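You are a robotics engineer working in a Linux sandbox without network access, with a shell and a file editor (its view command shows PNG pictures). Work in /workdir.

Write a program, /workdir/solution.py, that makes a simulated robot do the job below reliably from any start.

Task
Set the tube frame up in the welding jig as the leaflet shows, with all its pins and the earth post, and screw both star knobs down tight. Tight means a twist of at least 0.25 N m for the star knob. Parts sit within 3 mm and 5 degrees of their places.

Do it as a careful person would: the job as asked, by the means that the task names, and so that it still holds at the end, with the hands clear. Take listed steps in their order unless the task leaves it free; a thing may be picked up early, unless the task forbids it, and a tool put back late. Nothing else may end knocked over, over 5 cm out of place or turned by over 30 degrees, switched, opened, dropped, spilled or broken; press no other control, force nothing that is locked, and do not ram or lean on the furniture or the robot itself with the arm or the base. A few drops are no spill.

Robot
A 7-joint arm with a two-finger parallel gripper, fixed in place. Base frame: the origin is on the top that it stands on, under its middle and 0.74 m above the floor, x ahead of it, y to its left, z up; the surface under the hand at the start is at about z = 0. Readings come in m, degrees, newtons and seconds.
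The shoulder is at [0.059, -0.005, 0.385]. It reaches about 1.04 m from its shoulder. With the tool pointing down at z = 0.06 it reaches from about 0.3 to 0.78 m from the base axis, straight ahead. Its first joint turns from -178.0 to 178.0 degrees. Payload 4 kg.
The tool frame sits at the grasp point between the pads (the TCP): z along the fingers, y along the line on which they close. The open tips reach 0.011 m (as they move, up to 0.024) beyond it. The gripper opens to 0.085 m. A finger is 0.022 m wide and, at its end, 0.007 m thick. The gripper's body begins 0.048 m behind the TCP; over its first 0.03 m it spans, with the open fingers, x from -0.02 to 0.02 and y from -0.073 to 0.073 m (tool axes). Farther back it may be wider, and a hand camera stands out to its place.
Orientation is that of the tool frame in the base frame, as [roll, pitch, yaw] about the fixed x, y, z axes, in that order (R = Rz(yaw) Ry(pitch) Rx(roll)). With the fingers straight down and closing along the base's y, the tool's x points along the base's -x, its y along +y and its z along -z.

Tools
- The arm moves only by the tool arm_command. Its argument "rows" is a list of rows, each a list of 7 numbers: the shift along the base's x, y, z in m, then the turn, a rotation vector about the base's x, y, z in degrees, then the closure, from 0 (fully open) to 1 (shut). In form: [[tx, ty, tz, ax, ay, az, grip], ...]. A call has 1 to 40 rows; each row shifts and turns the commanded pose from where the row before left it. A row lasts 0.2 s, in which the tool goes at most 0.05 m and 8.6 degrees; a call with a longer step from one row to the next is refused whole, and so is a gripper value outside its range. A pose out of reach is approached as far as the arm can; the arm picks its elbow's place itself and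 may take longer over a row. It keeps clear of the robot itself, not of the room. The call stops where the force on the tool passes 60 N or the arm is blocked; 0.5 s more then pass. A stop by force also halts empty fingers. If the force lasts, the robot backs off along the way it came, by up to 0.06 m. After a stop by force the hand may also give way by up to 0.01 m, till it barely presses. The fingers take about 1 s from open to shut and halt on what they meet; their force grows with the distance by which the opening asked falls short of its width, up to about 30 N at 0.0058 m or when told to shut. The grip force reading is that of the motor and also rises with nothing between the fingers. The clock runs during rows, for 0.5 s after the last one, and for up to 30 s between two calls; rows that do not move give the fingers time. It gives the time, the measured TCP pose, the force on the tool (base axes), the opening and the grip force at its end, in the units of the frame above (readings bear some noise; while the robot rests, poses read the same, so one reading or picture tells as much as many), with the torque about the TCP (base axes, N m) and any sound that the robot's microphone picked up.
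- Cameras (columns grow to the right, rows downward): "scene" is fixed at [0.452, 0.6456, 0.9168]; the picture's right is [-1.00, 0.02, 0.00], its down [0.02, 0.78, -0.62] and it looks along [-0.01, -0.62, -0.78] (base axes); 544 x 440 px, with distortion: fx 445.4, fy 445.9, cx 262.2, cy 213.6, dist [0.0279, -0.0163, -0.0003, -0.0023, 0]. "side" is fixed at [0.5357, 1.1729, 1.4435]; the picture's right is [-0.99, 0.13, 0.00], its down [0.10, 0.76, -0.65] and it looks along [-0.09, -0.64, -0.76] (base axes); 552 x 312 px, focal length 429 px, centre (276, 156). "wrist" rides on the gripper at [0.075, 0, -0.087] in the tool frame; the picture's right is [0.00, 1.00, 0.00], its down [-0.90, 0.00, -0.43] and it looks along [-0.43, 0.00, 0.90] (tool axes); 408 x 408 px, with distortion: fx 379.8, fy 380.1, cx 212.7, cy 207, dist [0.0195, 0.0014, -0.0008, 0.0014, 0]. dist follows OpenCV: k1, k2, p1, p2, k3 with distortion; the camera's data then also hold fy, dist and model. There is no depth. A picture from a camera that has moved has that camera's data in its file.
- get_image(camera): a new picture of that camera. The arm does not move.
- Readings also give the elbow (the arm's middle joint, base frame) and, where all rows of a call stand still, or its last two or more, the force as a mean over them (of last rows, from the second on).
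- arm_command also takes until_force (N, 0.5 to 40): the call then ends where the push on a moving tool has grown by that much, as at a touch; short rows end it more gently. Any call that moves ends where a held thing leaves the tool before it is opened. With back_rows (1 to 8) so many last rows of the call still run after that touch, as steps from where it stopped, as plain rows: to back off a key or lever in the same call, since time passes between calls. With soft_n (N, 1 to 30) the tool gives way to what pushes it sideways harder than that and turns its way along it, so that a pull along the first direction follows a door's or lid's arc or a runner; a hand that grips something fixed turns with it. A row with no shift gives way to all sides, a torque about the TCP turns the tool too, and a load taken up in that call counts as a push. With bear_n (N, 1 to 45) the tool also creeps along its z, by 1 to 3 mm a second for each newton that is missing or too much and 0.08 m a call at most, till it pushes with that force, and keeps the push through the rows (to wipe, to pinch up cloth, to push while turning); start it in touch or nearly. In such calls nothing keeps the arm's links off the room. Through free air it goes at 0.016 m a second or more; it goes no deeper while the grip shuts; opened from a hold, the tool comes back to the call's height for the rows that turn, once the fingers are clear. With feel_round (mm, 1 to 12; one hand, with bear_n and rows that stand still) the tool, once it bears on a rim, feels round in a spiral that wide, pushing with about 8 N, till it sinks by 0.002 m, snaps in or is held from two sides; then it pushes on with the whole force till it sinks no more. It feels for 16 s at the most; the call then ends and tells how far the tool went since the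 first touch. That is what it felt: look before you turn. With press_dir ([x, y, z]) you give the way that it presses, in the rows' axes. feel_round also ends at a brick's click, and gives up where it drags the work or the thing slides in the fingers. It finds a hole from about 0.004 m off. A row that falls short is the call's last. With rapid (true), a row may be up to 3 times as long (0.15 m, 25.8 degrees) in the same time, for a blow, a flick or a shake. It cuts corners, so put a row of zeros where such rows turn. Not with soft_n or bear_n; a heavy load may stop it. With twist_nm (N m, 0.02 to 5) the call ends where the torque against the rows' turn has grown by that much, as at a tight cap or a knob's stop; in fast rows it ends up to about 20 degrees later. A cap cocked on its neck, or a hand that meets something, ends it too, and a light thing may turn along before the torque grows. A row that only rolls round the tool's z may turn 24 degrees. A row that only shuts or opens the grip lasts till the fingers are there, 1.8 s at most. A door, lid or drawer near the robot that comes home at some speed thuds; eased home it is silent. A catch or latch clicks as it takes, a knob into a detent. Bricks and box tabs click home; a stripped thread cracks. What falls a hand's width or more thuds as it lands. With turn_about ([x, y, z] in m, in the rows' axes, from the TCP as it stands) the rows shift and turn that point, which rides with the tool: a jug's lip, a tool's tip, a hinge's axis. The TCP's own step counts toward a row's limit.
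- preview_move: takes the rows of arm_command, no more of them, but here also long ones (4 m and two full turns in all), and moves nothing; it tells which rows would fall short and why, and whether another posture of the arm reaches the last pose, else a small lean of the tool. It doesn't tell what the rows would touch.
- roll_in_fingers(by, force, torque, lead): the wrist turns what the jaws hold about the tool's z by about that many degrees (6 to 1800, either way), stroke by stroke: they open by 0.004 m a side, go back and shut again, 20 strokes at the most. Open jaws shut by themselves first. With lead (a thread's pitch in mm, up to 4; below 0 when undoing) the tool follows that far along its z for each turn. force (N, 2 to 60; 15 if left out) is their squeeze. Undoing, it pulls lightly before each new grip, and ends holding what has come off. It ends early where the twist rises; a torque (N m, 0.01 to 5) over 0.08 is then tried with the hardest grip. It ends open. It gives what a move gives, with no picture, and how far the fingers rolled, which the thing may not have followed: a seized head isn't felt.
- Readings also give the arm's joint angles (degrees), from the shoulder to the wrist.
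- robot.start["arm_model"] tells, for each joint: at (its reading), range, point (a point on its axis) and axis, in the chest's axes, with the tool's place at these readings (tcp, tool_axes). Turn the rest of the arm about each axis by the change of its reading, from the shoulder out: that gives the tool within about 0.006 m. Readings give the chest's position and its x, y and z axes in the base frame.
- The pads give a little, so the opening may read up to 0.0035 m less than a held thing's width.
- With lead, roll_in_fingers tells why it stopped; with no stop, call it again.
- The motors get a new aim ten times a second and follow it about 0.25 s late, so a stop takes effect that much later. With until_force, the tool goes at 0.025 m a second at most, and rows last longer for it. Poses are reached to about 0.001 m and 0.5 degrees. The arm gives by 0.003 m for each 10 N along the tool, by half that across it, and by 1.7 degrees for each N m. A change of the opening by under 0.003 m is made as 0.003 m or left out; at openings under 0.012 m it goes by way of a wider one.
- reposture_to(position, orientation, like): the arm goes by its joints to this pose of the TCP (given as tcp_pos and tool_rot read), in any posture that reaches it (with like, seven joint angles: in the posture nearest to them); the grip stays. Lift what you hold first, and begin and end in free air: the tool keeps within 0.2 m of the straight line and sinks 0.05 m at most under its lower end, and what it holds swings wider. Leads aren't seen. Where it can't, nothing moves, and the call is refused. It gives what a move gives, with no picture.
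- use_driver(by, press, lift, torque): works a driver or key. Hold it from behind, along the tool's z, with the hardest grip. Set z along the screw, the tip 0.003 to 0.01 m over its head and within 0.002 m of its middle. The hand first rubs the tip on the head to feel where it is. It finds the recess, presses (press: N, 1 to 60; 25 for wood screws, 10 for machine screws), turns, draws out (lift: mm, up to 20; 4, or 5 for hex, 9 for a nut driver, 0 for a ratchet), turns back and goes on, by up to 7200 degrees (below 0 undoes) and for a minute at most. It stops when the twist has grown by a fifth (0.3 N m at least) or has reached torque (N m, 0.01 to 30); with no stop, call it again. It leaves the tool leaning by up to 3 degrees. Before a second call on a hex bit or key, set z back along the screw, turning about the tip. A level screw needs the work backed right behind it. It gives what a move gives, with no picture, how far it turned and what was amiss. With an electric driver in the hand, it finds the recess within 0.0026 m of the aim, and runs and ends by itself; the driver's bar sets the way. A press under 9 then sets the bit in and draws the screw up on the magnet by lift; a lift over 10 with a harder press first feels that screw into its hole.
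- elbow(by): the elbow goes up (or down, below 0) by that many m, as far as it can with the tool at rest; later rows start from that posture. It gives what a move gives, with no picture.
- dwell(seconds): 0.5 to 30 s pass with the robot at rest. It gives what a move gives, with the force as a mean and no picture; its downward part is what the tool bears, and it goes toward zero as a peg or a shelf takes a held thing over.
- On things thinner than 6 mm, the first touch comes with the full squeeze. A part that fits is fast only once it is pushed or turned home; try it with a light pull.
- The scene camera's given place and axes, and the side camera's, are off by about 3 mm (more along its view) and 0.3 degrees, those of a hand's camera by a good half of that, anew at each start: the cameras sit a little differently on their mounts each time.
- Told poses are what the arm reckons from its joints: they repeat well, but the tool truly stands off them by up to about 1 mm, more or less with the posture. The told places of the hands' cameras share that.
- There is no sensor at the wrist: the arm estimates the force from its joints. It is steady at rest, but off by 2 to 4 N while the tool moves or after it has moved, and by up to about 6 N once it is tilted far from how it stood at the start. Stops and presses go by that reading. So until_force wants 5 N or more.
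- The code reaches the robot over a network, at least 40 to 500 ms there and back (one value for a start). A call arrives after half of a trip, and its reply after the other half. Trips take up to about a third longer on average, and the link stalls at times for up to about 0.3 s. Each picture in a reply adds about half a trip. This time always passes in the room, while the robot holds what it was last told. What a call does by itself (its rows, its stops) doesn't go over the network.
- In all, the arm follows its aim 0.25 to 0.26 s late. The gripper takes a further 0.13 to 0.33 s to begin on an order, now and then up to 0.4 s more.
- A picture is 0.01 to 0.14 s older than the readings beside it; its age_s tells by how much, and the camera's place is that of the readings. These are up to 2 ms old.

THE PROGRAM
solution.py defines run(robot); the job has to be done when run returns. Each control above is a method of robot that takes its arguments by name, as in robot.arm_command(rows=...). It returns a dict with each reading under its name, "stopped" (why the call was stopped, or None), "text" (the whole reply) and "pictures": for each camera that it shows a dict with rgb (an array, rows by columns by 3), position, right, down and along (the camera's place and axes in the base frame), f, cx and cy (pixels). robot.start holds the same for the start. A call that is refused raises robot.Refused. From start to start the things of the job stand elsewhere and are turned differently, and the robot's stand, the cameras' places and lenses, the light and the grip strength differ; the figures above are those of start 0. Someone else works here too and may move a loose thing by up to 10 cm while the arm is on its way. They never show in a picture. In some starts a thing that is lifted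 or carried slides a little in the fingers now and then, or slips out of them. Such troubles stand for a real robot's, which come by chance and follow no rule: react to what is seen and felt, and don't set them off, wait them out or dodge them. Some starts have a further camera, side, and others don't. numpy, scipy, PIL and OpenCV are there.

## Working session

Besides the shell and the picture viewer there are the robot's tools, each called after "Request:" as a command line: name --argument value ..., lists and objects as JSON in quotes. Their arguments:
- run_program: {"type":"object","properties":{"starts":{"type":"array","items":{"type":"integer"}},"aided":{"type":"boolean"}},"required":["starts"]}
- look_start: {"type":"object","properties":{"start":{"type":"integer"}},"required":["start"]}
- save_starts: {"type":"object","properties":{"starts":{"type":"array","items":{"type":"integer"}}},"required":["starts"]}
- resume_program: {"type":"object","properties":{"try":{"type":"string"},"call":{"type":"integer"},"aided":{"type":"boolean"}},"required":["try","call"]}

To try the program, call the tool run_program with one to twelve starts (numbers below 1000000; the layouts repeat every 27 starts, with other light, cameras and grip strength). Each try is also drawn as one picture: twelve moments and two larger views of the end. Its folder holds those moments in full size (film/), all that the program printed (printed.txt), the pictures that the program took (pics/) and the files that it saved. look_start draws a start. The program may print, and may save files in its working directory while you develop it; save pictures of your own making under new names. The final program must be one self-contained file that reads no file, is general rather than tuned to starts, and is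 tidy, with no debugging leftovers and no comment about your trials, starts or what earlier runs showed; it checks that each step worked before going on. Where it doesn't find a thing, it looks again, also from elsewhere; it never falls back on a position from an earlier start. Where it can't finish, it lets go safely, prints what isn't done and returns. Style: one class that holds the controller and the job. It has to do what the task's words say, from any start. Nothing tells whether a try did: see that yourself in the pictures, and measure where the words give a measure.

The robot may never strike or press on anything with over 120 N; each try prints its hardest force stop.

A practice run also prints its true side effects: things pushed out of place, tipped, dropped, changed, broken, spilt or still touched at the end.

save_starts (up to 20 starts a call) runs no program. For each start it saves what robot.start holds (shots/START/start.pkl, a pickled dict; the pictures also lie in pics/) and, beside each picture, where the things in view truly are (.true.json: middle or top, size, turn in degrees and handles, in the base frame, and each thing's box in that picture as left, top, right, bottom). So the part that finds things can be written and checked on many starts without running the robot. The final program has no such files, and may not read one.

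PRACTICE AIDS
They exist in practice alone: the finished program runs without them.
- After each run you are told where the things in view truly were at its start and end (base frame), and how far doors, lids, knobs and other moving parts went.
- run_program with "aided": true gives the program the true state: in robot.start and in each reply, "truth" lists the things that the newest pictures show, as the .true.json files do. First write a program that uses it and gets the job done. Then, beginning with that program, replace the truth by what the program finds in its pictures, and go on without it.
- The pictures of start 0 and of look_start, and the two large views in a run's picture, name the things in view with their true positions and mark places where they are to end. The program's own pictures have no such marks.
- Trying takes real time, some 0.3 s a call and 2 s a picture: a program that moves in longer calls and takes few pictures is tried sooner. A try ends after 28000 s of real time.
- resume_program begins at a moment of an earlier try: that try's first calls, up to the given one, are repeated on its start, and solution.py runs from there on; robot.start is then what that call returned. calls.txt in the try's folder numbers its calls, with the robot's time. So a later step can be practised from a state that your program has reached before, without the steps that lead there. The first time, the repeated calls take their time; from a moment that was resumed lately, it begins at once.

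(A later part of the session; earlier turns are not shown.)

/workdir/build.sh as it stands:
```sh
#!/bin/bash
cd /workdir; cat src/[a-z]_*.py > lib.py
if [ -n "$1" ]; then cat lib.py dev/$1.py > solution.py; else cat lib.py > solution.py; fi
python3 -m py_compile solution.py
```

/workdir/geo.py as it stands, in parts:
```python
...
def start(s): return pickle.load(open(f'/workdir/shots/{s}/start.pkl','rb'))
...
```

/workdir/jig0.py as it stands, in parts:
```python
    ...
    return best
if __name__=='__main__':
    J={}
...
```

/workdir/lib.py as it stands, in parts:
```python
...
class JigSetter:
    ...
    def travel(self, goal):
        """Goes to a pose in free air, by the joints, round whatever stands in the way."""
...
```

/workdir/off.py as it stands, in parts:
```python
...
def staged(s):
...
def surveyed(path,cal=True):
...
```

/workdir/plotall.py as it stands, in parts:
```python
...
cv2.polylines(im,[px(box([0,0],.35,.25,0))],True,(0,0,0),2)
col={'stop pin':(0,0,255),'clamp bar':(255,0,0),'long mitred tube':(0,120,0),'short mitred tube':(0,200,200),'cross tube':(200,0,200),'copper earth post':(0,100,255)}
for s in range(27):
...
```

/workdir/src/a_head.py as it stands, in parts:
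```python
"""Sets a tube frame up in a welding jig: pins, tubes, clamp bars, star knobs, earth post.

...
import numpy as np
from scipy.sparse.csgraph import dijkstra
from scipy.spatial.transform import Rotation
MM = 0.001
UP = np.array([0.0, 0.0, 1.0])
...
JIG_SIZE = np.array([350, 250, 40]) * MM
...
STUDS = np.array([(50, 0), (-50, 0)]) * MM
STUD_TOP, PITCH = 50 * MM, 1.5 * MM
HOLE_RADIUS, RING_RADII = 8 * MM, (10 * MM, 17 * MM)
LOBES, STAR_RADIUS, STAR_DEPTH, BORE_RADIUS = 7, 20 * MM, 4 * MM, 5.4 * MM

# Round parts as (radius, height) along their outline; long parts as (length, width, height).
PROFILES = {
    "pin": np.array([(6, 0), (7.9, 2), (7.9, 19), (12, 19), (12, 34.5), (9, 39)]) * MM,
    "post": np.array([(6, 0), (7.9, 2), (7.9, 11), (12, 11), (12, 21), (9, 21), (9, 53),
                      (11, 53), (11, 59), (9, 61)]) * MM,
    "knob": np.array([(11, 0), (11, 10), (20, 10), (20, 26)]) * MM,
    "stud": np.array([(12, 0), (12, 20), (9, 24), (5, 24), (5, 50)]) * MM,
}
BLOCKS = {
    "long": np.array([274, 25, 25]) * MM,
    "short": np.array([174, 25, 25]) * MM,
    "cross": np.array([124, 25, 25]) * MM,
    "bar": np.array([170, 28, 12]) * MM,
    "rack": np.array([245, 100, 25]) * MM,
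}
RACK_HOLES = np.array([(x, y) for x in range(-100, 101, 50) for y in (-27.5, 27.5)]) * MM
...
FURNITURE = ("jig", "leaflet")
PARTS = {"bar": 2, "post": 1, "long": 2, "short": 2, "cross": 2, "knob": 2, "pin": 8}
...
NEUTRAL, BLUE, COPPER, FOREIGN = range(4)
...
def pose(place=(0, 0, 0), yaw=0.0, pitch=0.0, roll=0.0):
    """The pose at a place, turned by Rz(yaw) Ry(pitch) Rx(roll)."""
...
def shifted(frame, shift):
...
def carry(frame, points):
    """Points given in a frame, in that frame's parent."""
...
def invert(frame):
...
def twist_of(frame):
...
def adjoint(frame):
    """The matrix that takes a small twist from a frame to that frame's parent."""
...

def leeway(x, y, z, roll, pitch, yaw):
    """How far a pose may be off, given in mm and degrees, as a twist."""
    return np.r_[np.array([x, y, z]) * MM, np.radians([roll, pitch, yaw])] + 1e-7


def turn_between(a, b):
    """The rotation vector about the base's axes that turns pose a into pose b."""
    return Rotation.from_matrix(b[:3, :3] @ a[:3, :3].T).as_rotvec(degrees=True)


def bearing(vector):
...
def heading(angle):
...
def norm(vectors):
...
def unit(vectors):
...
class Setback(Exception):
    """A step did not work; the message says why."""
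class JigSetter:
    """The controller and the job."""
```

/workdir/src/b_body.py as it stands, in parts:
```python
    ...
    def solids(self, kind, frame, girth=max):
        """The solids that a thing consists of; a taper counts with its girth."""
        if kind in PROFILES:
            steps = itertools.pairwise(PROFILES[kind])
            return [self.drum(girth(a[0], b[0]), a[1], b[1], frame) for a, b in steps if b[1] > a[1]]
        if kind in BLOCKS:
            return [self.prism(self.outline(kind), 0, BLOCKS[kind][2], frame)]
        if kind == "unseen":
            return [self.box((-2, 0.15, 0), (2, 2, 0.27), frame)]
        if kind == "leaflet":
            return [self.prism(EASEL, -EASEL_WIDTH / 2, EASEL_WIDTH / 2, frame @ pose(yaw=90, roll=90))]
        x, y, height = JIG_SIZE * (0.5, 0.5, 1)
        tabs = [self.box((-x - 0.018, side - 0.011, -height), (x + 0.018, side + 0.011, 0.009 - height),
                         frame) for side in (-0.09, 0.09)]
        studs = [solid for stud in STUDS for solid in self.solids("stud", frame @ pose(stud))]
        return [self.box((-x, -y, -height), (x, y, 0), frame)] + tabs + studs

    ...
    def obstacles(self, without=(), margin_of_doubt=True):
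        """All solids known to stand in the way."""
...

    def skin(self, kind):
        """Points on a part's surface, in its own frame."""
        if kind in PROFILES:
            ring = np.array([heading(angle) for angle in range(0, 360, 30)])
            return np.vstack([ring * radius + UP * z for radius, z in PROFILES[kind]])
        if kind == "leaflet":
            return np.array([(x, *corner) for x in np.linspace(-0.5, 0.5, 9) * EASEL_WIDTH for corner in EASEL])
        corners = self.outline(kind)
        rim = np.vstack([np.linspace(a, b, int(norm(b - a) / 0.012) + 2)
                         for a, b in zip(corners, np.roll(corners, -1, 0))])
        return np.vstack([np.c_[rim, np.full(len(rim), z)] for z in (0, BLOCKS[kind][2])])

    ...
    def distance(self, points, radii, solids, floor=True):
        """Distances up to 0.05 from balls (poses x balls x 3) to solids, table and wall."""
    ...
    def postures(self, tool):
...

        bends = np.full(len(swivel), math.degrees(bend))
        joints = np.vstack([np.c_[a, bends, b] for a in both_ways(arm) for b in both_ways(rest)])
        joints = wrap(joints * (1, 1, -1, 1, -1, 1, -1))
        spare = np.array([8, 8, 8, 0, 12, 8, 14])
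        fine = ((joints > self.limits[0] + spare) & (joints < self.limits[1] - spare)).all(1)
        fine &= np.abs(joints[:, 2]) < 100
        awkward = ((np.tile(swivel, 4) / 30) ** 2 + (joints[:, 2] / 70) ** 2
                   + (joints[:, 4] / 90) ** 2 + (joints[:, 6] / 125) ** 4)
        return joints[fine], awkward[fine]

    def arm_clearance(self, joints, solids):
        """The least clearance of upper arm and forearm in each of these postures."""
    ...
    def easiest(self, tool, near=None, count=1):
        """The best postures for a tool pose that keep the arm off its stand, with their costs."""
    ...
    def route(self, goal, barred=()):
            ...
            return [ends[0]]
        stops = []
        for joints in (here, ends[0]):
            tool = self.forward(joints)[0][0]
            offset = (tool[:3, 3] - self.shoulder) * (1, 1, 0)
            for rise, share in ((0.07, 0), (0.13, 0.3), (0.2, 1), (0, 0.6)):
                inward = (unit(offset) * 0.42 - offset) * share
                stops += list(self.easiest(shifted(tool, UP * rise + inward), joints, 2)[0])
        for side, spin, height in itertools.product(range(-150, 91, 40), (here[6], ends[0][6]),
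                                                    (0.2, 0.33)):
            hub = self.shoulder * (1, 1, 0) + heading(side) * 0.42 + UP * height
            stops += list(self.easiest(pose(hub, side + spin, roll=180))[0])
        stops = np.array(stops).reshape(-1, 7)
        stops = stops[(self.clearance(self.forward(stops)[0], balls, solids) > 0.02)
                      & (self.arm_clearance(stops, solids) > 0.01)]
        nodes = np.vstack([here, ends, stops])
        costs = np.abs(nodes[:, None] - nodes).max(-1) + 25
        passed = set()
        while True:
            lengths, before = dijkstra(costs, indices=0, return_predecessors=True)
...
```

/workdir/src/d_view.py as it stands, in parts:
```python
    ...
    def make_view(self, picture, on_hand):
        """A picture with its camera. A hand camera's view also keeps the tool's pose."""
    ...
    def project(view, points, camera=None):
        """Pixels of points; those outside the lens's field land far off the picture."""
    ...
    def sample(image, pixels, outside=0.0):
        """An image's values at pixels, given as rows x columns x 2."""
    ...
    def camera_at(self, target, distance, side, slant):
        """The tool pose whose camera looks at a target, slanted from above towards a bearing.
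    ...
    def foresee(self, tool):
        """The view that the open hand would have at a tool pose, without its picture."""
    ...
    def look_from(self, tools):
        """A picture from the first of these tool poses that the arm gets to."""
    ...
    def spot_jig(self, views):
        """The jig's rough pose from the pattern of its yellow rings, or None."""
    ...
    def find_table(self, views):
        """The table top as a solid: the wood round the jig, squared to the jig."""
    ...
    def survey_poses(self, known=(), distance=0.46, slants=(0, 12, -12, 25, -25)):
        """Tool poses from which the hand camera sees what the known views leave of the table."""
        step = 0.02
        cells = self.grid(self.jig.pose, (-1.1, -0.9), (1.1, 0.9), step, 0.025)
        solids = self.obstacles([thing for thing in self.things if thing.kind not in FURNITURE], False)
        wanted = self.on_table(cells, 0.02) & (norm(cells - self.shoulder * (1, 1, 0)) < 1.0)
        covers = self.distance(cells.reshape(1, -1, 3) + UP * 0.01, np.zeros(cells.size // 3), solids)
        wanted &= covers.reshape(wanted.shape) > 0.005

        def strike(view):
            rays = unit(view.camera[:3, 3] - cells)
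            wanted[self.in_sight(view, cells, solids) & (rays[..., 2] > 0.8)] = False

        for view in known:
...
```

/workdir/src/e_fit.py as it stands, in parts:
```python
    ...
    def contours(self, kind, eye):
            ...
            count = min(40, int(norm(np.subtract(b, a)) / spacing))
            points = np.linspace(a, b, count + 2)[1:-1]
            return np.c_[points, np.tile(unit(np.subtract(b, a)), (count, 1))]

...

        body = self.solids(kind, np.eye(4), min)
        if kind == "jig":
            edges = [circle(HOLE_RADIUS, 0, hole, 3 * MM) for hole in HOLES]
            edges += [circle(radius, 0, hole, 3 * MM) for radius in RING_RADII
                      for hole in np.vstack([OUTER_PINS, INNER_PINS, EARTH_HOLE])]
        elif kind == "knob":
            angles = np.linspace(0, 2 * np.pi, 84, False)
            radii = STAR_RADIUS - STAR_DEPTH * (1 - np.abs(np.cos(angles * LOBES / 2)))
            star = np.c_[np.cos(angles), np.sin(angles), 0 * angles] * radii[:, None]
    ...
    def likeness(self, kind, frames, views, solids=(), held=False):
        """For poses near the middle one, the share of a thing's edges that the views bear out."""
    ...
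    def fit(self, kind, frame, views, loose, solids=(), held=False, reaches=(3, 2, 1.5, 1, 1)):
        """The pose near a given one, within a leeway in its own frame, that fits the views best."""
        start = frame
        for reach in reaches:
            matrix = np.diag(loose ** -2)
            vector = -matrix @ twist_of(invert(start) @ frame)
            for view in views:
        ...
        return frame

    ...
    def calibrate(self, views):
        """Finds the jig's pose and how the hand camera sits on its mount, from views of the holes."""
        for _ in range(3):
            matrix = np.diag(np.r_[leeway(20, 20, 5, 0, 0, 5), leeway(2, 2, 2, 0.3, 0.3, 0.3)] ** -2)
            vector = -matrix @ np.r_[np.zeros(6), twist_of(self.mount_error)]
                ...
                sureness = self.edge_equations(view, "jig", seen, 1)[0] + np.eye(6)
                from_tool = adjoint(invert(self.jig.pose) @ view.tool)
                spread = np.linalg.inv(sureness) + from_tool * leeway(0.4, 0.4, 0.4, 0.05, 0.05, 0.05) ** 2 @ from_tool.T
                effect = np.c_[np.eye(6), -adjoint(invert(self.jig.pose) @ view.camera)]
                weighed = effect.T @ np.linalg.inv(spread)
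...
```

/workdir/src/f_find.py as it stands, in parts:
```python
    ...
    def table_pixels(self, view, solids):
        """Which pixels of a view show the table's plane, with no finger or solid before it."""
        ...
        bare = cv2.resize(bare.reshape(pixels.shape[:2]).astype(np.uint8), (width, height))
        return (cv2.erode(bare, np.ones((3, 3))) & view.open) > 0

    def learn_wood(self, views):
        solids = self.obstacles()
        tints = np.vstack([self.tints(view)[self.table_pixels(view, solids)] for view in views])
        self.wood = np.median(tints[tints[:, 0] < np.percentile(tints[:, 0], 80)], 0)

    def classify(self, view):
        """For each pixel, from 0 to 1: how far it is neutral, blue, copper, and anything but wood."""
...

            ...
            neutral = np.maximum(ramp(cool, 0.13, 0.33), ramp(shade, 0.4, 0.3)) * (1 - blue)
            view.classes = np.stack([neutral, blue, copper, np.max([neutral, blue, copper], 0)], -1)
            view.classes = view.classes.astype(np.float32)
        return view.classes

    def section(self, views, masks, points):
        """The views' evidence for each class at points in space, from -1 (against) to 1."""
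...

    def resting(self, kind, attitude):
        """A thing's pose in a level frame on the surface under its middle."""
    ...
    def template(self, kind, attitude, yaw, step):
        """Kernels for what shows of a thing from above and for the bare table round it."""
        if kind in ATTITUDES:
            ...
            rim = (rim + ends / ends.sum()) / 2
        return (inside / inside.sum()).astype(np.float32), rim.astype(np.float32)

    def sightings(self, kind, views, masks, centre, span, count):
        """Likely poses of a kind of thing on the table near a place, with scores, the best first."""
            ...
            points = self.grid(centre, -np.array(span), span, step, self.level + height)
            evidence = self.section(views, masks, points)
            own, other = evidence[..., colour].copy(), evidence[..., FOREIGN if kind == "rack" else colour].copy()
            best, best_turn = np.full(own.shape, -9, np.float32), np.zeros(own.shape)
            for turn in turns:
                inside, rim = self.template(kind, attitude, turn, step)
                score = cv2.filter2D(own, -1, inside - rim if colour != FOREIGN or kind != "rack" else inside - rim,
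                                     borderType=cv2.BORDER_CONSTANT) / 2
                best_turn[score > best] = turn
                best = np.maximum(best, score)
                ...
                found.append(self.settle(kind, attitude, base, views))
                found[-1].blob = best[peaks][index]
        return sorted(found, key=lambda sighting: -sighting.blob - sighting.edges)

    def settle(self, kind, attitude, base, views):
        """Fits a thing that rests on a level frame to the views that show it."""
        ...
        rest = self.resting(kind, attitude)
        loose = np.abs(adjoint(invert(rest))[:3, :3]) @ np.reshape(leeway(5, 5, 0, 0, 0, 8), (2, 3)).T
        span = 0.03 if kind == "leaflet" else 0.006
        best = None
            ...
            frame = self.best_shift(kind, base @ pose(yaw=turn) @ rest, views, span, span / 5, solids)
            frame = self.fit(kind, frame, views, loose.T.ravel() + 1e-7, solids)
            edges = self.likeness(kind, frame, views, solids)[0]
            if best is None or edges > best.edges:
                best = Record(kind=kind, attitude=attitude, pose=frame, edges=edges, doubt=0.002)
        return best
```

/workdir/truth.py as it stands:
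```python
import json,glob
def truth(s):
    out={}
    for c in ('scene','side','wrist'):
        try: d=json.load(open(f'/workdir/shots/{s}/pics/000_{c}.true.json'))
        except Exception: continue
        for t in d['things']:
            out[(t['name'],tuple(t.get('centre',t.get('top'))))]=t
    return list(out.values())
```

View /workdir/v/m.png

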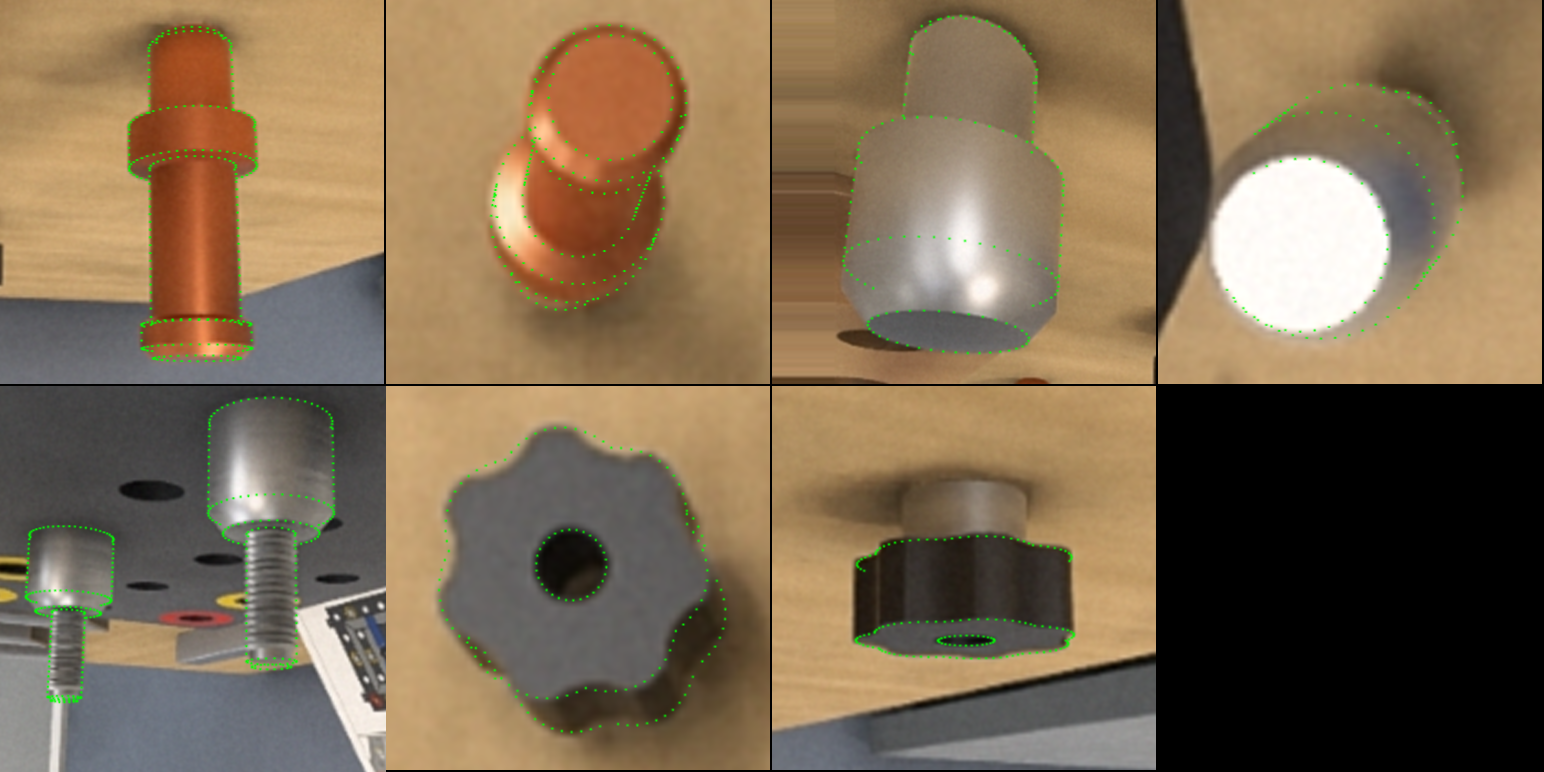

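```bash
cd /workdir && python3 - <<'EOF'
s=open('src/a_head.py').read()
a=s.index('PROFILES = {'); b=s.index('BLOCKS = {')
s=s[:a]+'''PROFILES = {
    "pin": np.array([(6.3, 0), (7.8, 1.5), (7.8, 18), (12, 18), (12, 32.5), (9, 39)]) * MM,
    "post": np.array([(6.3, 0), (7.8, 1.5), (7.8, 18), (12, 18), (12, 26), (8, 26), (8, 55),
                      (10, 55), (10, 59), (8, 61)]) * MM,
    "knob": np.array([(10.5, 0), (10.5, 12), (19.2, 12), (19.2, 25.5)]) * MM,
    "stud": np.array([(12, 0), (12, 18), (9, 22), (5, 22), (5, 47)]) * MM,
}
'''+s[b:]
s=s.replace("STUD_TOP, PITCH = 50 * MM","SHANK, STUD_TOP, PITCH = 18 * MM, 47 * MM")
s=s.replace("7, 20 * MM, 4 * MM, 5.4 * MM","7, 19.2 * MM, 2.6 * MM, 5.1 * MM").replace("[245, 100, 25]","[244, 100, 24]")
open('src/a_head.py','w').write(s)
s=open('src/e_fit.py').read()
s=s.replace("STAR_DEPTH * (1 - np.abs(np.cos(angles * LOBES / 2)))","STAR_DEPTH * (1 - np.cos(angles * LOBES)) / 2")
open('src/e_fit.py','w').write(s)
s=open('src/f_find.py').read()
s=s.replace('''            evidence = self.section(views, masks, points)
            own, other = evidence[..., colour].copy(), evidence[..., FOREIGN if kind == "rack" else colour].copy()
            best, best_turn = np.full(own.shape, -9, np.float32), np.zeros(own.shape)
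            for turn in turns:
                inside, rim = self.template(kind, attitude, turn, step)
                score = cv2.filter2D(own, -1, inside - rim if colour != FOREIGN or kind != "rack" else inside - rim,
                                     borderType=cv2.BORDER_CONSTANT) / 2
''','''            evidence = self.section(views, masks, points, colour)
            best, best_turn = np.full(evidence.shape, -9, np.float32), np.zeros(evidence.shape)
            for turn in turns:
                score = cv2.filter2D(evidence, -1, self.template(kind, attitude, turn, step),
                                     borderType=cv2.BORDER_CONSTANT)
''')
s=s.replace('''        """Kernels for what shows of a thing from above and for the bare table round it."""''','''        """A kernel that is positive on what shows of a thing from above and negative round it."""''')
s=s.replace("        return (inside / inside.sum()).astype(np.float32), rim.astype(np.float32)","        return ((inside / inside.sum() - rim) / 2).astype(np.float32)")
a=s.index('    def section'); b=s.index('    def resting')
s=s[:a]+'''    def section(self, views, masks, points, colour):
        """The views' evidence for a colour at points in space, from -1 (against) to 1."""
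        total, weights = 0, 0
        for view, mask in zip(views, masks):
            pixels, rays = self.project(view, points), view.camera[:3, 3] - points
            weight = self.sample(mask, pixels) * unit(rays)[..., 2] ** 8 * (0.4 / norm(rays)) ** 2
            total = total + weight * (2 * self.sample(self.classify(view)[colour], pixels) - 1)
            weights = weights + weight
        return (total / (weights + 0.01)).astype(np.float32)

'''+s[b:]
s=s.replace('''            view.classes = np.stack([neutral, blue, copper, np.max([neutral, blue, copper], 0)], -1)
            view.classes = view.classes.astype(np.float32)
''','''            view.classes = np.float32([neutral, blue, copper, np.max([neutral, blue, copper], 0)])
''')
s=s.replace("found[-1].blob = best[peaks][index]","found[-1].score += best[peaks][index]").replace("-sighting.blob - sighting.edges","-sighting.score")
s=s.replace("edges > best.edges","edges > best.score").replace("edges=edges, doubt=0.002","score=edges, doubt=0.002")
s=s.replace("        return (cv2.erode(bare, np.ones((3, 3))) & view.open) > 0","        return (cv2.erode(bare, np.ones((3, 3))) & view.open).astype(np.float32)").replace("[self.table_pixels(view, solids)] for","[self.table_pixels(view, solids) > 0] for")
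s=s.replace('''        solids = self.obstacles([thing for thing in self.things if thing.kind not in FURNITURE], False)
        turns''','''        solids = self.furniture()
        turns''')
s+='''
    def overlap(self, thing, other):
        """Whether two things would take up the same room."""
        if norm(thing.pose[:3, 3] - other.pose[:3, 3]) > 0.4:
            return False
        for a, b in ((thing, other), (other, thing)):
            skin = self.skin(a.kind)
            core = carry(a.pose, np.vstack([skin, (skin + skin.mean(0)) / 2]))
            if self.distance(core[None], np.zeros(len(core)), self.solids(b.kind, b.pose), False).min() < -0.003:
                return True
        return False

    def seat_in_rack(self, thing, views):
        """Refits a pin or post that was seen over one of the rack's holes as standing in it."""
        for rack in [other for other in self.things if other.kind == "rack"]:
            holes = carry(rack.pose, np.c_[RACK_HOLES, np.full(len(RACK_HOLES), BLOCKS["rack"][2] - SHANK)])
            apart = norm((holes - thing.pose[:3, 3])[:, :2])
            if thing.kind in ("pin", "post") and thing.attitude != "lying" and apart.min() < 0.008:
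                blob = thing.score - self.likeness(thing.kind, thing.pose, views, self.furniture())[0]
                seated = self.settle(thing.kind, "upright", pose(holes[np.argmin(apart)]), views)
                seated.score, seated.racked = seated.score + blob, True
                return seated
        return thing

    def take_stock(self, views, wanted, centre, span):
        """Finds up to so many things of each kind on the table, apart from those already known."""
        masks = [self.table_pixels(view, self.furniture()) for view in views]
        found = [self.seat_in_rack(sighting, views) for kind, count in wanted.items()
                 for sighting in self.sightings(kind, views, masks, centre, span, count + 3)]
        taken = []
        for thing in sorted(found, key=lambda sighting: -sighting.score):
            others = [other for other in self.things + taken if not (thing.racked and other.kind == "rack")]
            room_for_more = sum(other.kind == thing.kind for other in taken) < wanted[thing.kind]
            if thing.score > 0.95 and room_for_more and not any(self.overlap(thing, other) for other in others):
                taken.append(thing)
        return taken
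'''
s=s.replace("score=edges, doubt=0.002","score=edges, doubt=0.002, racked=False")
open('src/f_find.py','w').write(s)
s=open('src/b_body.py').read()
s=s.replace('''    def skin(self, kind):''','''    def furniture(self):
        return self.obstacles([thing for thing in self.things if thing.kind not in FURNITURE], False)

    def skin(self, kind):''')
s=s.replace('''        if kind == "leaflet":
            return np.array([(x, *corner)''','''        if kind == "jig":
            return np.array(list(itertools.product((-0.5, 0.5), (-0.5, 0.5), (-1, 0)))) * JIG_SIZE
        if kind == "leaflet":
            return np.array([(x, *corner)''')
open('src/b_body.py','w').write(s)
s=open('src/d_view.py').read()
s=s.replace("self.obstacles([thing for thing in self.things if thing.kind not in FURNITURE], False)","self.furniture()")
open('src/d_view.py','w').write(s)
EOF
./build.sh survey
cat > t9.py <<'EOF'
from off import *
import time
for s in (0,5,8,12,13,17,24):
    j=staged(s); j.things.append(Record(kind='unseen',pose=j.jig.pose@pose((0,0,-.04)),doubt=0.))
    T=j.camera_at(j.shoulder*(1,1,0)+heading(0)*0.3,0.48,0,12); j.travel(T); first=[j.foresee(T)]
    P=j.survey_poses(first); out=[]
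    for tools in P:
        for n,T in enumerate(tools):
            q0=np.array(j.reading['joint angles']); h=j.hops
            try: j.travel(T); out.append('%d/%d'%(n,j.hops-h)); break
            except Setback as e: print('   fail',s,n,T[:3,3].round(2),q0.round(),j.easiest(T,q0)[0].round(),j.arm_clearance(j.easiest(T,q0)[0],j.obstacles()).round(3))
    print(s,out)
EOF
python3 t9.py
```

```text
   fail 0 0 [-0.19 -0.15  0.37] [  0.  -1.   0. 117.  -0.  51.   0.] [[-155.  -17.  -10.  132.    5.   40.  -19.]] [0.029]
   fail 0 1 [-0.2  -0.14  0.37] [  0.  -1.   0. 117.  -0.  51.   0.] [[-160.  -17.    0.  132.  -13.   41.   29.]] [0.024]
   fail 0 2 [-0.19 -0.16  0.37] [  0.  -1.   0. 117.  -0.  51.   0.] [[-147.  -12.  -17.  129.   21.   48.  -62.]] [0.016]
   fail 0 3 [-0.2  -0.13  0.37] [  0.  -1.   0. 117.  -0.  51.   0.] [[163. -12. -17. 129. -32.  54.  77.]] [0.05]
0 ['0/6', '0/4', '0/3', '0/2', '0/1', '0/1', '0/1', '0/2', '0/1']
5 ['0/1', '0/1', '0/1', '0/1', '0/1', '0/1', '0/1', '0/2', '0/4', '0/2', '0/2']
   fail 8 0 [-0.19 -0.17  0.37] [  0.  -1.   0. 117.   0.  51.  -0.] [[-150.  -16.    0.  132.   -7.   39.   15.]] [0.015]
   fail 8 1 [-0.18 -0.18  0.37] [  0.  -1.   0. 117.   0.  51.  -0.] [[-149.  -15.  -12.  131.   11.   41.  -31.]] [0.014]
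   fail 8 0 [ 0.21 -0.62  0.37] [-130.  -19.  -18.  133.  -16.   42.   21.] [[-75.  30.  -0.  79.   3.  46.  -6.]] [0.05]
   fail 8 1 [ 0.2  -0.62  0.37] [-130.  -19.  -18.  133.  -16.   42.   21.] [[-88.  31. -10.  77.  -4.  49.  22.]] [0.05]
   fail 8 2 [ 0.22 -0.62  0.37] [-130.  -19.  -18.  133.  -16.   42.   21.] [[-69.  32.  -0.  75.  16.  52. -38.]] [0.05]
   fail 8 3 [ 0.23 -0.62  0.37] [-130.  -19.  -18.  133.  -16.   42.   21.] [[-65.  37.  -0.  65.  23.  64. -63.]] [0.05]
   fail 8 0 [ 0.17 -0.16  0.37] [-130.  -19.  -18.  133.  -16.   42.   21.] [[ -4. -31.   7. 138.  30.  66. -81.]] [0.026]
   fail 8 1 [ 0.18 -0.16  0.37] [-130.  -19.  -18.  133.  -16.   42.   21.] [[  -0.  -20.    8.  134.   30.   70. -104.]] [0.04]
   fail 8 2 [ 0.19 -0.17  0.37] [-130.  -19.  -18.  133.  -16.   42.   21.] [[ -15.  -11.    0.  128.   26.   71. -115.]] [0.02]
   fail 8 0 [ 0.4  -0.38  0.37] [-117.  -30.   -8.  138.  -31.   66.   81.] [[-51.  14.  -0. 103.  -8.  39.  16.]] [0.05]
   fail 8 1 [ 0.41 -0.38  0.37] [-117.  -30.   -8.  138.  -31.   66.   81.] [[-43.  14.  -0. 102.  12.  40. -25.]] [0.05]
   fail 8 2 [ 0.42 -0.37  0.37] [-117.  -30.   -8.  138.  -31.   66.   81.] [[-35.  18.  -0.  97.  24.  49. -58.]] [0.05]
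   fail 8 3 [ 0.4  -0.39  0.37] [-117.  -30.   -8.  138.  -31.   66.   81.] [[-59.  17.  -0.  99. -22.  46.  51.]] [0.05]
   fail 8 0 [ 0.72 -0.15  0.37] [-117.  -30.   -8.  138.  -31.   66.   81.] [[-12.  34.  -0.  70.   5.  50. -11.]] [0.05]
   fail 8 1 [ 0.71 -0.16  0.37] [-117.  -30.   -8.  138.  -31.   66.   81.] [[-18.  35.  -0.  69. -10.  52.  22.]] [0.05]
   fail 8 2 [ 0.72 -0.14  0.37] [-117.  -30.   -8.  138.  -31.   66.   81.] [[ -6.  37.  -0.  65.  17.  57. -41.]] [0.05]
   fail 8 3 [ 0.72 -0.17  0.37] [-117.  -30.   -8.  138.  -31.   66.   81.] [[-23.  39.  -0.  62. -19.  61.  49.]] [0.05]
   fail 8 0 [0.74 0.12 0.37] [-117.  -30.   -8.  138.  -31.   66.   81.] [[ 8. 38. -0. 64. -7. 53. 15.]] [0.05]
   fail 8 1 [0.74 0.13 0.37] [-117.  -30.   -8.  138.  -31.   66.   81.] [[ 13.  38.  -0.  64.   7.  53. -16.]] [0.05]
   fail 8 2 [0.75 0.11 0.37] [-117.  -30.   -8.  138.  -31.   66.   81.] [[  2.  41.  -0.  58. -17.  62.  43.]] [0.05]
   fail 8 3 [0.74 0.14 0.37] [-117.  -30.   -8.  138.  -31.   66.   81.] [[ 18.  41.  -0.  57.  18.  62. -44.]] [0.05]
   fail 8 0 [0.49 0.39 0.37] [-117.  -30.   -8.  138.  -31.   66.   81.] [[42. 22. -0. 91.  2. 42. -3.]] [0.05]
   fail 8 1 [0.5  0.38 0.37] [-117.  -30.   -8.  138.  -31.   66.   81.] [[ 35.  23.  -0.  89. -15.  45.  33.]] [0.05]
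   fail 8 2 [0.49 0.4  0.37] [-117.  -30.   -8.  138.  -31.   66.   81.] [[ 49.  24.  -0.  88.  17.  47. -39.]] [0.05]
   fail 8 3 [0.51 0.38 0.37] [-117.  -30.   -8.  138.  -31.   66.   81.] [[ 30.  28.  -0.  82. -24.  56.  61.]] [0.05]
   fail 8 0 [0.18 0.18 0.37] [-117.  -30.   -8.  138.  -31.   66.   81.] [[ 34. -32.  -6. 138. -15.  50.  27.]] [0.043]
   fail 8 1 [0.19 0.17 0.37] [-117.  -30.   -8.  138.  -31.   66.   81.] [[ 12. -26.  -5. 136. -29.  60.  76.]] [0.039]
   fail 8 2 [0.17 0.18 0.37] [-117.  -30.   -8.  138.  -31.   66.   81.] [[ 68. -29.  -9. 137.  14.  51. -43.]] [0.042]
   fail 8 3 [0.2  0.17 0.37] [-117.  -30.   -8.  138.  -31.   66.   81.] [[ 15. -16.   0. 132. -28.  65.  97.]] [0.043]
8 ['2/3', '0/1', '3/1']
   fail 12 0 [-0.21 -0.12  0.37] [  0.  -1.   0. 117.   0.  51.  -0.] [[-152.  -16.    0.  132.    5.   39.  -11.]] [0.014]
   fail 12 1 [-0.21 -0.13  0.37] [  0.  -1.   0. 117.   0.  51.  -0.] [[-157.  -13.  -16.  129.   18.   44.  -51.]] [0.025]
   fail 12 2 [-0.22 -0.11  0.37] [  0.  -1.   0. 117.   0.  51.  -0.] [[155. -16. -25. 131. -31.  48.  58.]] [0.05]
   fail 12 0 [ 0.13 -0.63  0.37] [-139.  -17.  -22.  131.   -7.   39.    0.] [[-92.  29. -11.  81.   6.  46.   0.]] [0.05]
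   fail 12 1 [ 0.14 -0.63  0.37] [-139.  -17.  -22.  131.   -7.   39.    0.] [[-78.  29.  -0.  79.  12.  49. -28.]] [0.05]
   fail 12 2 [ 0.12 -0.63  0.37] [-139.  -17.  -22.  131.   -7.   39.    0.] [[-97.  31. -10.  77.  -9.  51.  33.]] [0.05]
   fail 12 3 [ 0.15 -0.63  0.37] [-139.  -17.  -22.  131.   -7.   39.    0.] [[-73.  34.  -0.  71.  22.  59. -55.]] [0.05]
   fail 12 0 [ 0.32 -0.38  0.37] [-139.  -17.  -22.  131.   -7.   39.    0.] [[-54.   8.  -0. 110.   5.  37.  -9.]] [0.05]
   fail 12 1 [ 0.32 -0.39  0.37] [-139.  -17.  -22.  131.   -7.   39.    0.] [[-88.  10. -29. 109.  -6.  38.  25.]] [0.05]
   fail 12 2 [ 0.33 -0.38  0.37] [-139.  -17.  -22.  131.   -7.   39.    0.] [[-45.  10.  -0. 107.  21.  43. -48.]] [0.05]
   fail 12 3 [ 0.34 -0.38  0.37] [-139.  -17.  -22.  131.   -7.   39.    0.] [[-39.  16.  -0. 100.  28.  55. -75.]] [0.05]
   fail 12 0 [ 0.6  -0.21  0.37] [-139.  -17.  -22.  131.   -7.   39.    0.] [[-21.  22.  -0.  91.  -1.  42.   2.]] [0.05]
   fail 12 1 [ 0.61 -0.2   0.37] [-139.  -17.  -22.  131.   -7.   39.    0.] [[-14.  23.  -0.  89.  15.  46. -34.]] [0.05]
   fail 12 2 [ 0.6  -0.22  0.37] [-139.  -17.  -22.  131.   -7.   39.    0.] [[-37.  24. -13.  88.  -8.  45.  31.]] [0.05]
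   fail 12 3 [ 0.61 -0.19  0.37] [-139.  -17.  -22.  131.   -7.   39.    0.] [[ -9.  28.  -0.  81.  24.  57. -62.]] [0.05]
   fail 12 0 [0.75 0.06 0.37] [-139.  -17.  -22.  131.   -7.   39.    0.] [[ 6. 37. -0. 66.  3. 52. -7.]] [0.05]
   fail 12 1 [0.75 0.05 0.37] [-139.  -17.  -22.  131.   -7.   39.    0.] [[-4. 38. -9. 64. -3. 54. 20.]] [0.05]
   fail 12 2 [0.75 0.07 0.37] [-139.  -17.  -22.  131.   -7.   39.    0.] [[ 11.  39.  -0.  61.  15.  58. -37.]] [0.05]
12 ['3/3', '0/3', '3/6', '0/1', '0/1', '0/2']
   fail 13 0 [-0.05 -0.15  0.37] [  0.  -1.   0. 117.  -0.  51.   0.] [[-128.  -36.    4.  139.   -3.   52.   14.]] [0.026]
   fail 13 1 [-0.05 -0.16  0.37] [  0.  -1.   0. 117.  -0.  51.   0.] [[-109.  -34.   -6.  139.   14.   55.  -42.]] [0.012]
   fail 13 2 [-0.06 -0.15  0.37] [  0.  -1.   0. 117.  -0.  51.   0.] [[-152.  -28.    9.  137.  -21.   60.   69.]] [0.02]
13 ['3/3', '0/3', '0/2', '0/1', '0/1', '0/2', '0/1', '0/1', '0/1', '0/2']
   fail 17 0 [ 0.1  -0.19  0.37] [  0.  -1.   0. 117.  -0.  51.   0.] [[-108.  -37.   -9.  139.  -17.   54.   26.]] [0.016]
   fail 17 1 [ 0.09 -0.2   0.37] [  0.  -1.   0. 117.  -0.  51.   0.] [[-125.  -30.   -4.  138.  -28.   62.   72.]] [0.014]
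17 ['2/1', '0/1', '0/1', '0/1', '0/1', '0/1', '0/1', '0/1', '0/4', '0/4']
   fail 24 0 [ 0.05 -0.26  0.37] [  1.  -1.   0. 117.   0.  51.  -0.] [[-126.  -23.  -13.  135.  -25.   48.   46.]] [0.018]
24 ['1/3', '0/2', '0/1', '0/1', '0/1', '0/2', '0/1', '0/1', '0/1', '0/4']
```

```bash
cd /workdir && python3 - <<'EOF'
s=open('src/b_body.py').read()
s=s.replace('''        for side, spin, height in itertools.product(range(-150, 91, 40), (here[6], ends[0][6]),
                                                    (0.2, 0.33)):
            hub = self.shoulder * (1, 1, 0) + heading(side) * 0.42 + UP * height
''','''        for side, spin, (out, height) in itertools.product(range(-150, 91, 30), (here[6], ends[0][6]),
                                                           ((0.3, 0.2), (0.42, 0.22), (0.42, 0.33))):
            hub = self.shoulder * (1, 1, 0) + heading(side) * out + UP * height
''')
s=s.replace("+ (joints[:, 4] / 90) ** 2 + (joints[:, 6] / 125) ** 4)","+ (joints[:, 4] / 90) ** 2 + (joints[:, 6] / 125) ** 4\n                   + (np.minimum(joints[:, 1] + 8, 0) / 12) ** 2)")
open('src/b_body.py','w').write(s)
EOF
./build.sh survey; sed -i 's/range(0)/range(0)/; s/for s in (0,5,8,12,13,17,24)/for s in range(27)/; s/except Setback as e: print.*/except Setback as e: out.append("F")/' t9.py; time python3 t9.py
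```

```text
0 ['F', 'F', '2/5', '0/4', '0/1', '0/1', '0/1', '0/1', '0/1', '0/2']
1 ['0/1', '0/1', '0/1', '0/1', '0/1', '0/1', '0/2', '0/2', '0/2', '0/5', 'F', '1/1']
2 ['0/1', '0/1', '0/1', '0/1', '0/1', '0/1', '0/1', '0/1', '0/2']
3 ['0/5', '0/4', '0/1', '0/1', '0/1', '0/1', '0/2', '0/2', '0/2']
4 ['0/1', '0/1', '0/1', '0/1', '0/1', '0/2', '0/4', '0/4', '0/5', '0/4', '0/2']
5 ['0/1', '0/1', '0/1', '0/1', '0/1', '0/1', '0/1', '0/1', '0/2', '0/2', '0/2']
6 ['F', 'F', '2/4', '0/3', '0/1', '0/1', '0/1', '0/1', '0/1', '0/2']
7 ['0/1', '0/1', '0/1', '0/1', '0/1', '0/1', '0/1', '0/1', '0/2']
8 ['0/4', '0/1', '0/2', '0/1', '0/1', '0/1', '0/1', '0/1', '0/1', '0/2']
9 ['0/1', '0/1', '0/1', '0/1', '0/1', '0/1', '0/1', '0/2', '0/5', 'F', '1/2']
10 ['0/1', '0/1', '0/1', '0/1', '0/1', '0/1', '0/1', '0/2', '0/5']
11 ['0/1', '0/1', '0/1', '0/1', '0/1', '0/1', '0/1', '0/1', '0/2']
12 ['F', 'F', '2/3', '0/3', '0/5', '0/1', '0/1', '0/1', '0/1', '0/1', '0/2']
13 ['0/6', '0/5', '0/1', '0/2', '0/1', '0/1', '0/1', '0/1', '0/1']
14 ['F', '1/4', '0/1', '0/2', '0/1', '0/1', '0/1', '0/1', '0/1', '0/2', '0/1', '0/1']
15 ['0/1', '0/1', '0/1', '0/1', '0/1', '0/1', '0/1', '0/1', '0/2']
16 ['F', '1/5', '0/3', '0/1', '0/1', '0/1', '0/1', '0/1', '0/1', '0/2', '0/1', '0/1']
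17 ['0/1', '0/1', '0/1', '0/1', '0/1', '0/1', '0/1', '0/1', '0/4', '0/4']
18 ['0/2', '0/1', '0/1', '0/1', '0/1', '0/1', '0/1', '0/1', '0/2', '0/5']
19 ['0/1', '0/1', '0/1', '0/1', '0/1', '0/1', '0/1', '0/3', '0/4', '0/5']
20 ['0/1', '0/1', '0/1', '0/1', '0/1', '0/1', '0/2', '0/2', '0/1', '0/3']
21 ['0/3', 'F', '1/3', '0/4', '0/1', '0/1', '0/1', '0/1', '0/1', '0/2', '0/1', '0/2']
22 ['0/1', '0/1', '0/1', '0/1', '0/1', '0/1', '0/1', '0/3', '0/4', '0/4']
23 ['0/3', '0/1', '0/1', '0/1', '0/1', '0/1', '0/1', '0/1', '0/2']
24 ['0/1', '0/1', '0/1', '0/1', '0/1', '0/2', '0/1', '0/1', '0/1', '0/4']
25 ['0/1', '0/1', '0/1', '0/1', '0/1', '0/1', '0/2', '0/1', '0/5', '0/5', '0/2']
26 ['0/1', '0/1', '0/1', '0/1', '0/1', '0/1', '0/2', '0/2', '0/1', '0/4']
real	0m51.246s
user	1m19.581s
sys	0m1.457s
```

```bash
cd /workdir && python3 - <<'EOF'
s=open('src/a_head.py').read()
a=s.index('def leeway'); b=s.index('def turn_between')
s=s[:a]+'''def leeway(x, y, z, roll, pitch, yaw, frame=np.eye(4)):
    """The weight matrix for a twist that may be so many mm and degrees along a frame's axes."""
    spread = np.r_[np.array([x, y, z]) * MM, np.radians([roll, pitch, yaw])] + 1e-6
    scaled = adjoint(invert(frame)) / spread[:, None]
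    return scaled.T @ scaled


'''+s[b:]
s=s.replace("from scipy.sparse","from scipy.linalg import block_diag\nfrom scipy.sparse")
open('src/a_head.py','w').write(s)
s=open('src/e_fit.py').read()
s=s.replace("            matrix = np.diag(loose ** -2)\n            vector = -matrix @ twist_of(invert(start) @ frame)","            matrix, vector = loose, -loose @ twist_of(invert(start) @ frame)")
s=s.replace("within a leeway in its own frame,","within a leeway,")
s=s.replace("np.diag(np.r_[leeway(20, 20, 5, 0, 0, 5), leeway(2, 2, 2, 0.3, 0.3, 0.3)] ** -2)","block_diag(leeway(20, 20, 5, 0, 0, 5), leeway(2, 2, 2, 0.3, 0.3, 0.3))")
s=s.replace('''                from_tool = adjoint(invert(self.jig.pose) @ view.tool)
                spread = np.linalg.inv(sureness) + from_tool * leeway(0.4, 0.4, 0.4, 0.05, 0.05, 0.05) ** 2 @ from_tool.T
''','''                arm = leeway(0.4, 0.4, 0.4, 0.05, 0.05, 0.05, invert(self.jig.pose) @ view.tool)
                spread = np.linalg.inv(sureness) + np.linalg.inv(arm)
''')
open('src/e_fit.py','w').write(s)
s=open('src/f_find.py').read()
s=s.replace("        loose = np.abs(adjoint(invert(rest))[:3, :3]) @ np.reshape(leeway(5, 5, 0, 0, 0, 8), (2, 3)).T\n","        loose = leeway(5, 5, 0, 0, 0, 8, invert(rest))\n").replace("loose.T.ravel() + 1e-7","loose")
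s=s.replace("racked=False)","racked=False, seat=None)")
s+='''
    def look_round(self, poses):
        views = []
        for tools in poses:
            try:
                views.append(self.look_from(tools))
            except Setback:
                continue
        return views

    def find_jig(self):
        """Looks for the jig in front of the robot, then to either side."""
        views = []
        for side in (0, 35, -35, 70, -70):
            target = self.shoulder * (1, 1, 0) + heading(side) * 0.3
            views += self.look_round([[self.camera_at(target, 0.48, side, 12)]])
            found = self.spot_jig(views) if views else None
            if found is not None:
                self.jig = Record(kind="jig", pose=found, doubt=0.0)
                return views
        raise Setback("the jig was not found")

    def survey(self):
        """Finds the jig, the table, the leaflet, the rack and the parts."""
        views = self.find_jig()
        scene = self.make_view(self.robot.start["pictures"]["scene"], False)
        self.table = self.find_table([scene] + views)
        behind = Record(kind="unseen", pose=shifted(self.jig.pose, -UP * JIG_SIZE[2]), doubt=0.0)
        self.things = [self.jig, behind]
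        views += self.look_round(self.survey_poses(views))
        self.things = [self.jig]
        self.calibrate(views)
        self.learn_wood(views)
        self.things += self.take_stock(views, {"leaflet": 1}) or [behind]
        middle = self.jig.pose[:3, 3]
        out = bearing(middle - self.shoulder)
        slanted = self.look_round([[self.camera_at(middle + heading(out) * 0.04, 0.26, out + side + more, 27)
                                    for more in (0, -side / 4)] for side in (110, 0, -110)])
        views += slanted
        self.calibrate(views)
        self.things += self.take_stock(views, {"rack": 1})
        self.things += self.take_stock(views, PARTS)
        return views
'''
s=s.replace('''    def take_stock(self, views, wanted, centre, span):
        """Finds up to so many things of each kind on the table, apart from those already known."""
''','''    def take_stock(self, views, wanted, near=None, within=None):
        """Finds up to so many things of each kind on the table, apart from those already known."""
        if near is None:
            centre, span = self.jig.pose, np.abs(self.table[[3, 4], 3] + self.table[[3, 4], :3] @ self.jig.pose[:3, 3]) + 0.06
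        else:
            centre, span = pose(near), np.full(2, within)
''')
open('src/f_find.py','w').write(s)
EOF
cat > dev/survey.py <<'EOF'


def run(robot):
    import pickle, time
    j = JigSetter(robot); t0 = time.time()
    fixed = [j.make_view(p, False) for k, p in robot.start["pictures"].items() if k != "wrist"]
    views = j.survey()
    for v in views + fixed: v.rgb = v.rgb.astype(np.uint8); v.slopes = v.classes = None
    pickle.dump(dict(views=views, fixed=fixed, jig=j.jig.pose, table=j.table, mount=j.told_mount, things=j.things, error=j.mount_error, wood=j.wood), open('survey.pkl', 'wb'))
    print('views', len(views), 'things', len(j.things), 'real', round(time.time() - t0))
EOF
./build.sh survey
cat > t6.py <<'EOF'
from off import *
import time,sys
NM={'stop pin':'pin','clamp bar':'bar','long mitred tube':'long','short mitred tube':'short','cross tube':'cross'}
def report(j,k):
    tr=truth(k); out=[]
    for kind in ['leaflet','rack']+list(PARTS):
        o=[]
        for s in [t for t in j.things if t.kind==kind]:
            c=(s.pose@invert(j.resting(kind,s.attitude)))[:2,3]
            d=[norm(c-np.array(th['centre'][:2]))*1000 for th in tr if NM.get(th['name'])==kind]
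            o.append(('' if s.attitude=='upright' else s.attitude[0].upper())+('R' if s.racked else '')+'%d'%(s.score*100)+('(%.0f)'%min(d) if d and min(d)>2.5 else ''))
        out.append(kind[:2]+':'+','.join(o)+('!!' if len(o)!=PARTS.get(kind,1) else ''))
    print(k,' '.join(out))
if __name__=='__main__':
  for p in sys.argv[1:]:
    j,V,F,k=surveyed(p); t=time.time()
    for w in ({'leaflet':1},{'rack':1},PARTS): j.things+=j.take_stock(V,w)
    report(j,k)
EOF
time python3 t6.py 008_start0 008_start8 008_start12 008_start17 008_start24
```

```text
0 le:175 ra:178 ba:167,167 po:113 lo:168,152 sh:166,166 cr:158,154 kn:164,158 pi:157,153,153,152,149,147,145,133
8 le:120 ra:176 ba:168,168 po:144 lo:165,163 sh:164,156 cr:164,163 kn:158,143 pi:151,149,147,147,147(4),143,136,L111(4)
12 le:!! ra:143 ba:!! po:!! lo:161,159 sh:158!! cr:155!! kn:164,163 pi:155,145,134,129,104(574)!!
17 le:108 ra:153 ba:169!! po:128 lo:160,159 sh:173,161 cr:164,161 kn:165,162 pi:155,155,146,145,144,137,133!!
24 le:170 ra:!! ba:165,155 po:!! lo:161,161 sh:162,159 cr:162,153 kn:142!! pi:142,135(3),135(5),134,133,121(3)!!
real	1m50.881s
user	2m2.937s
sys	0m1.743s
```

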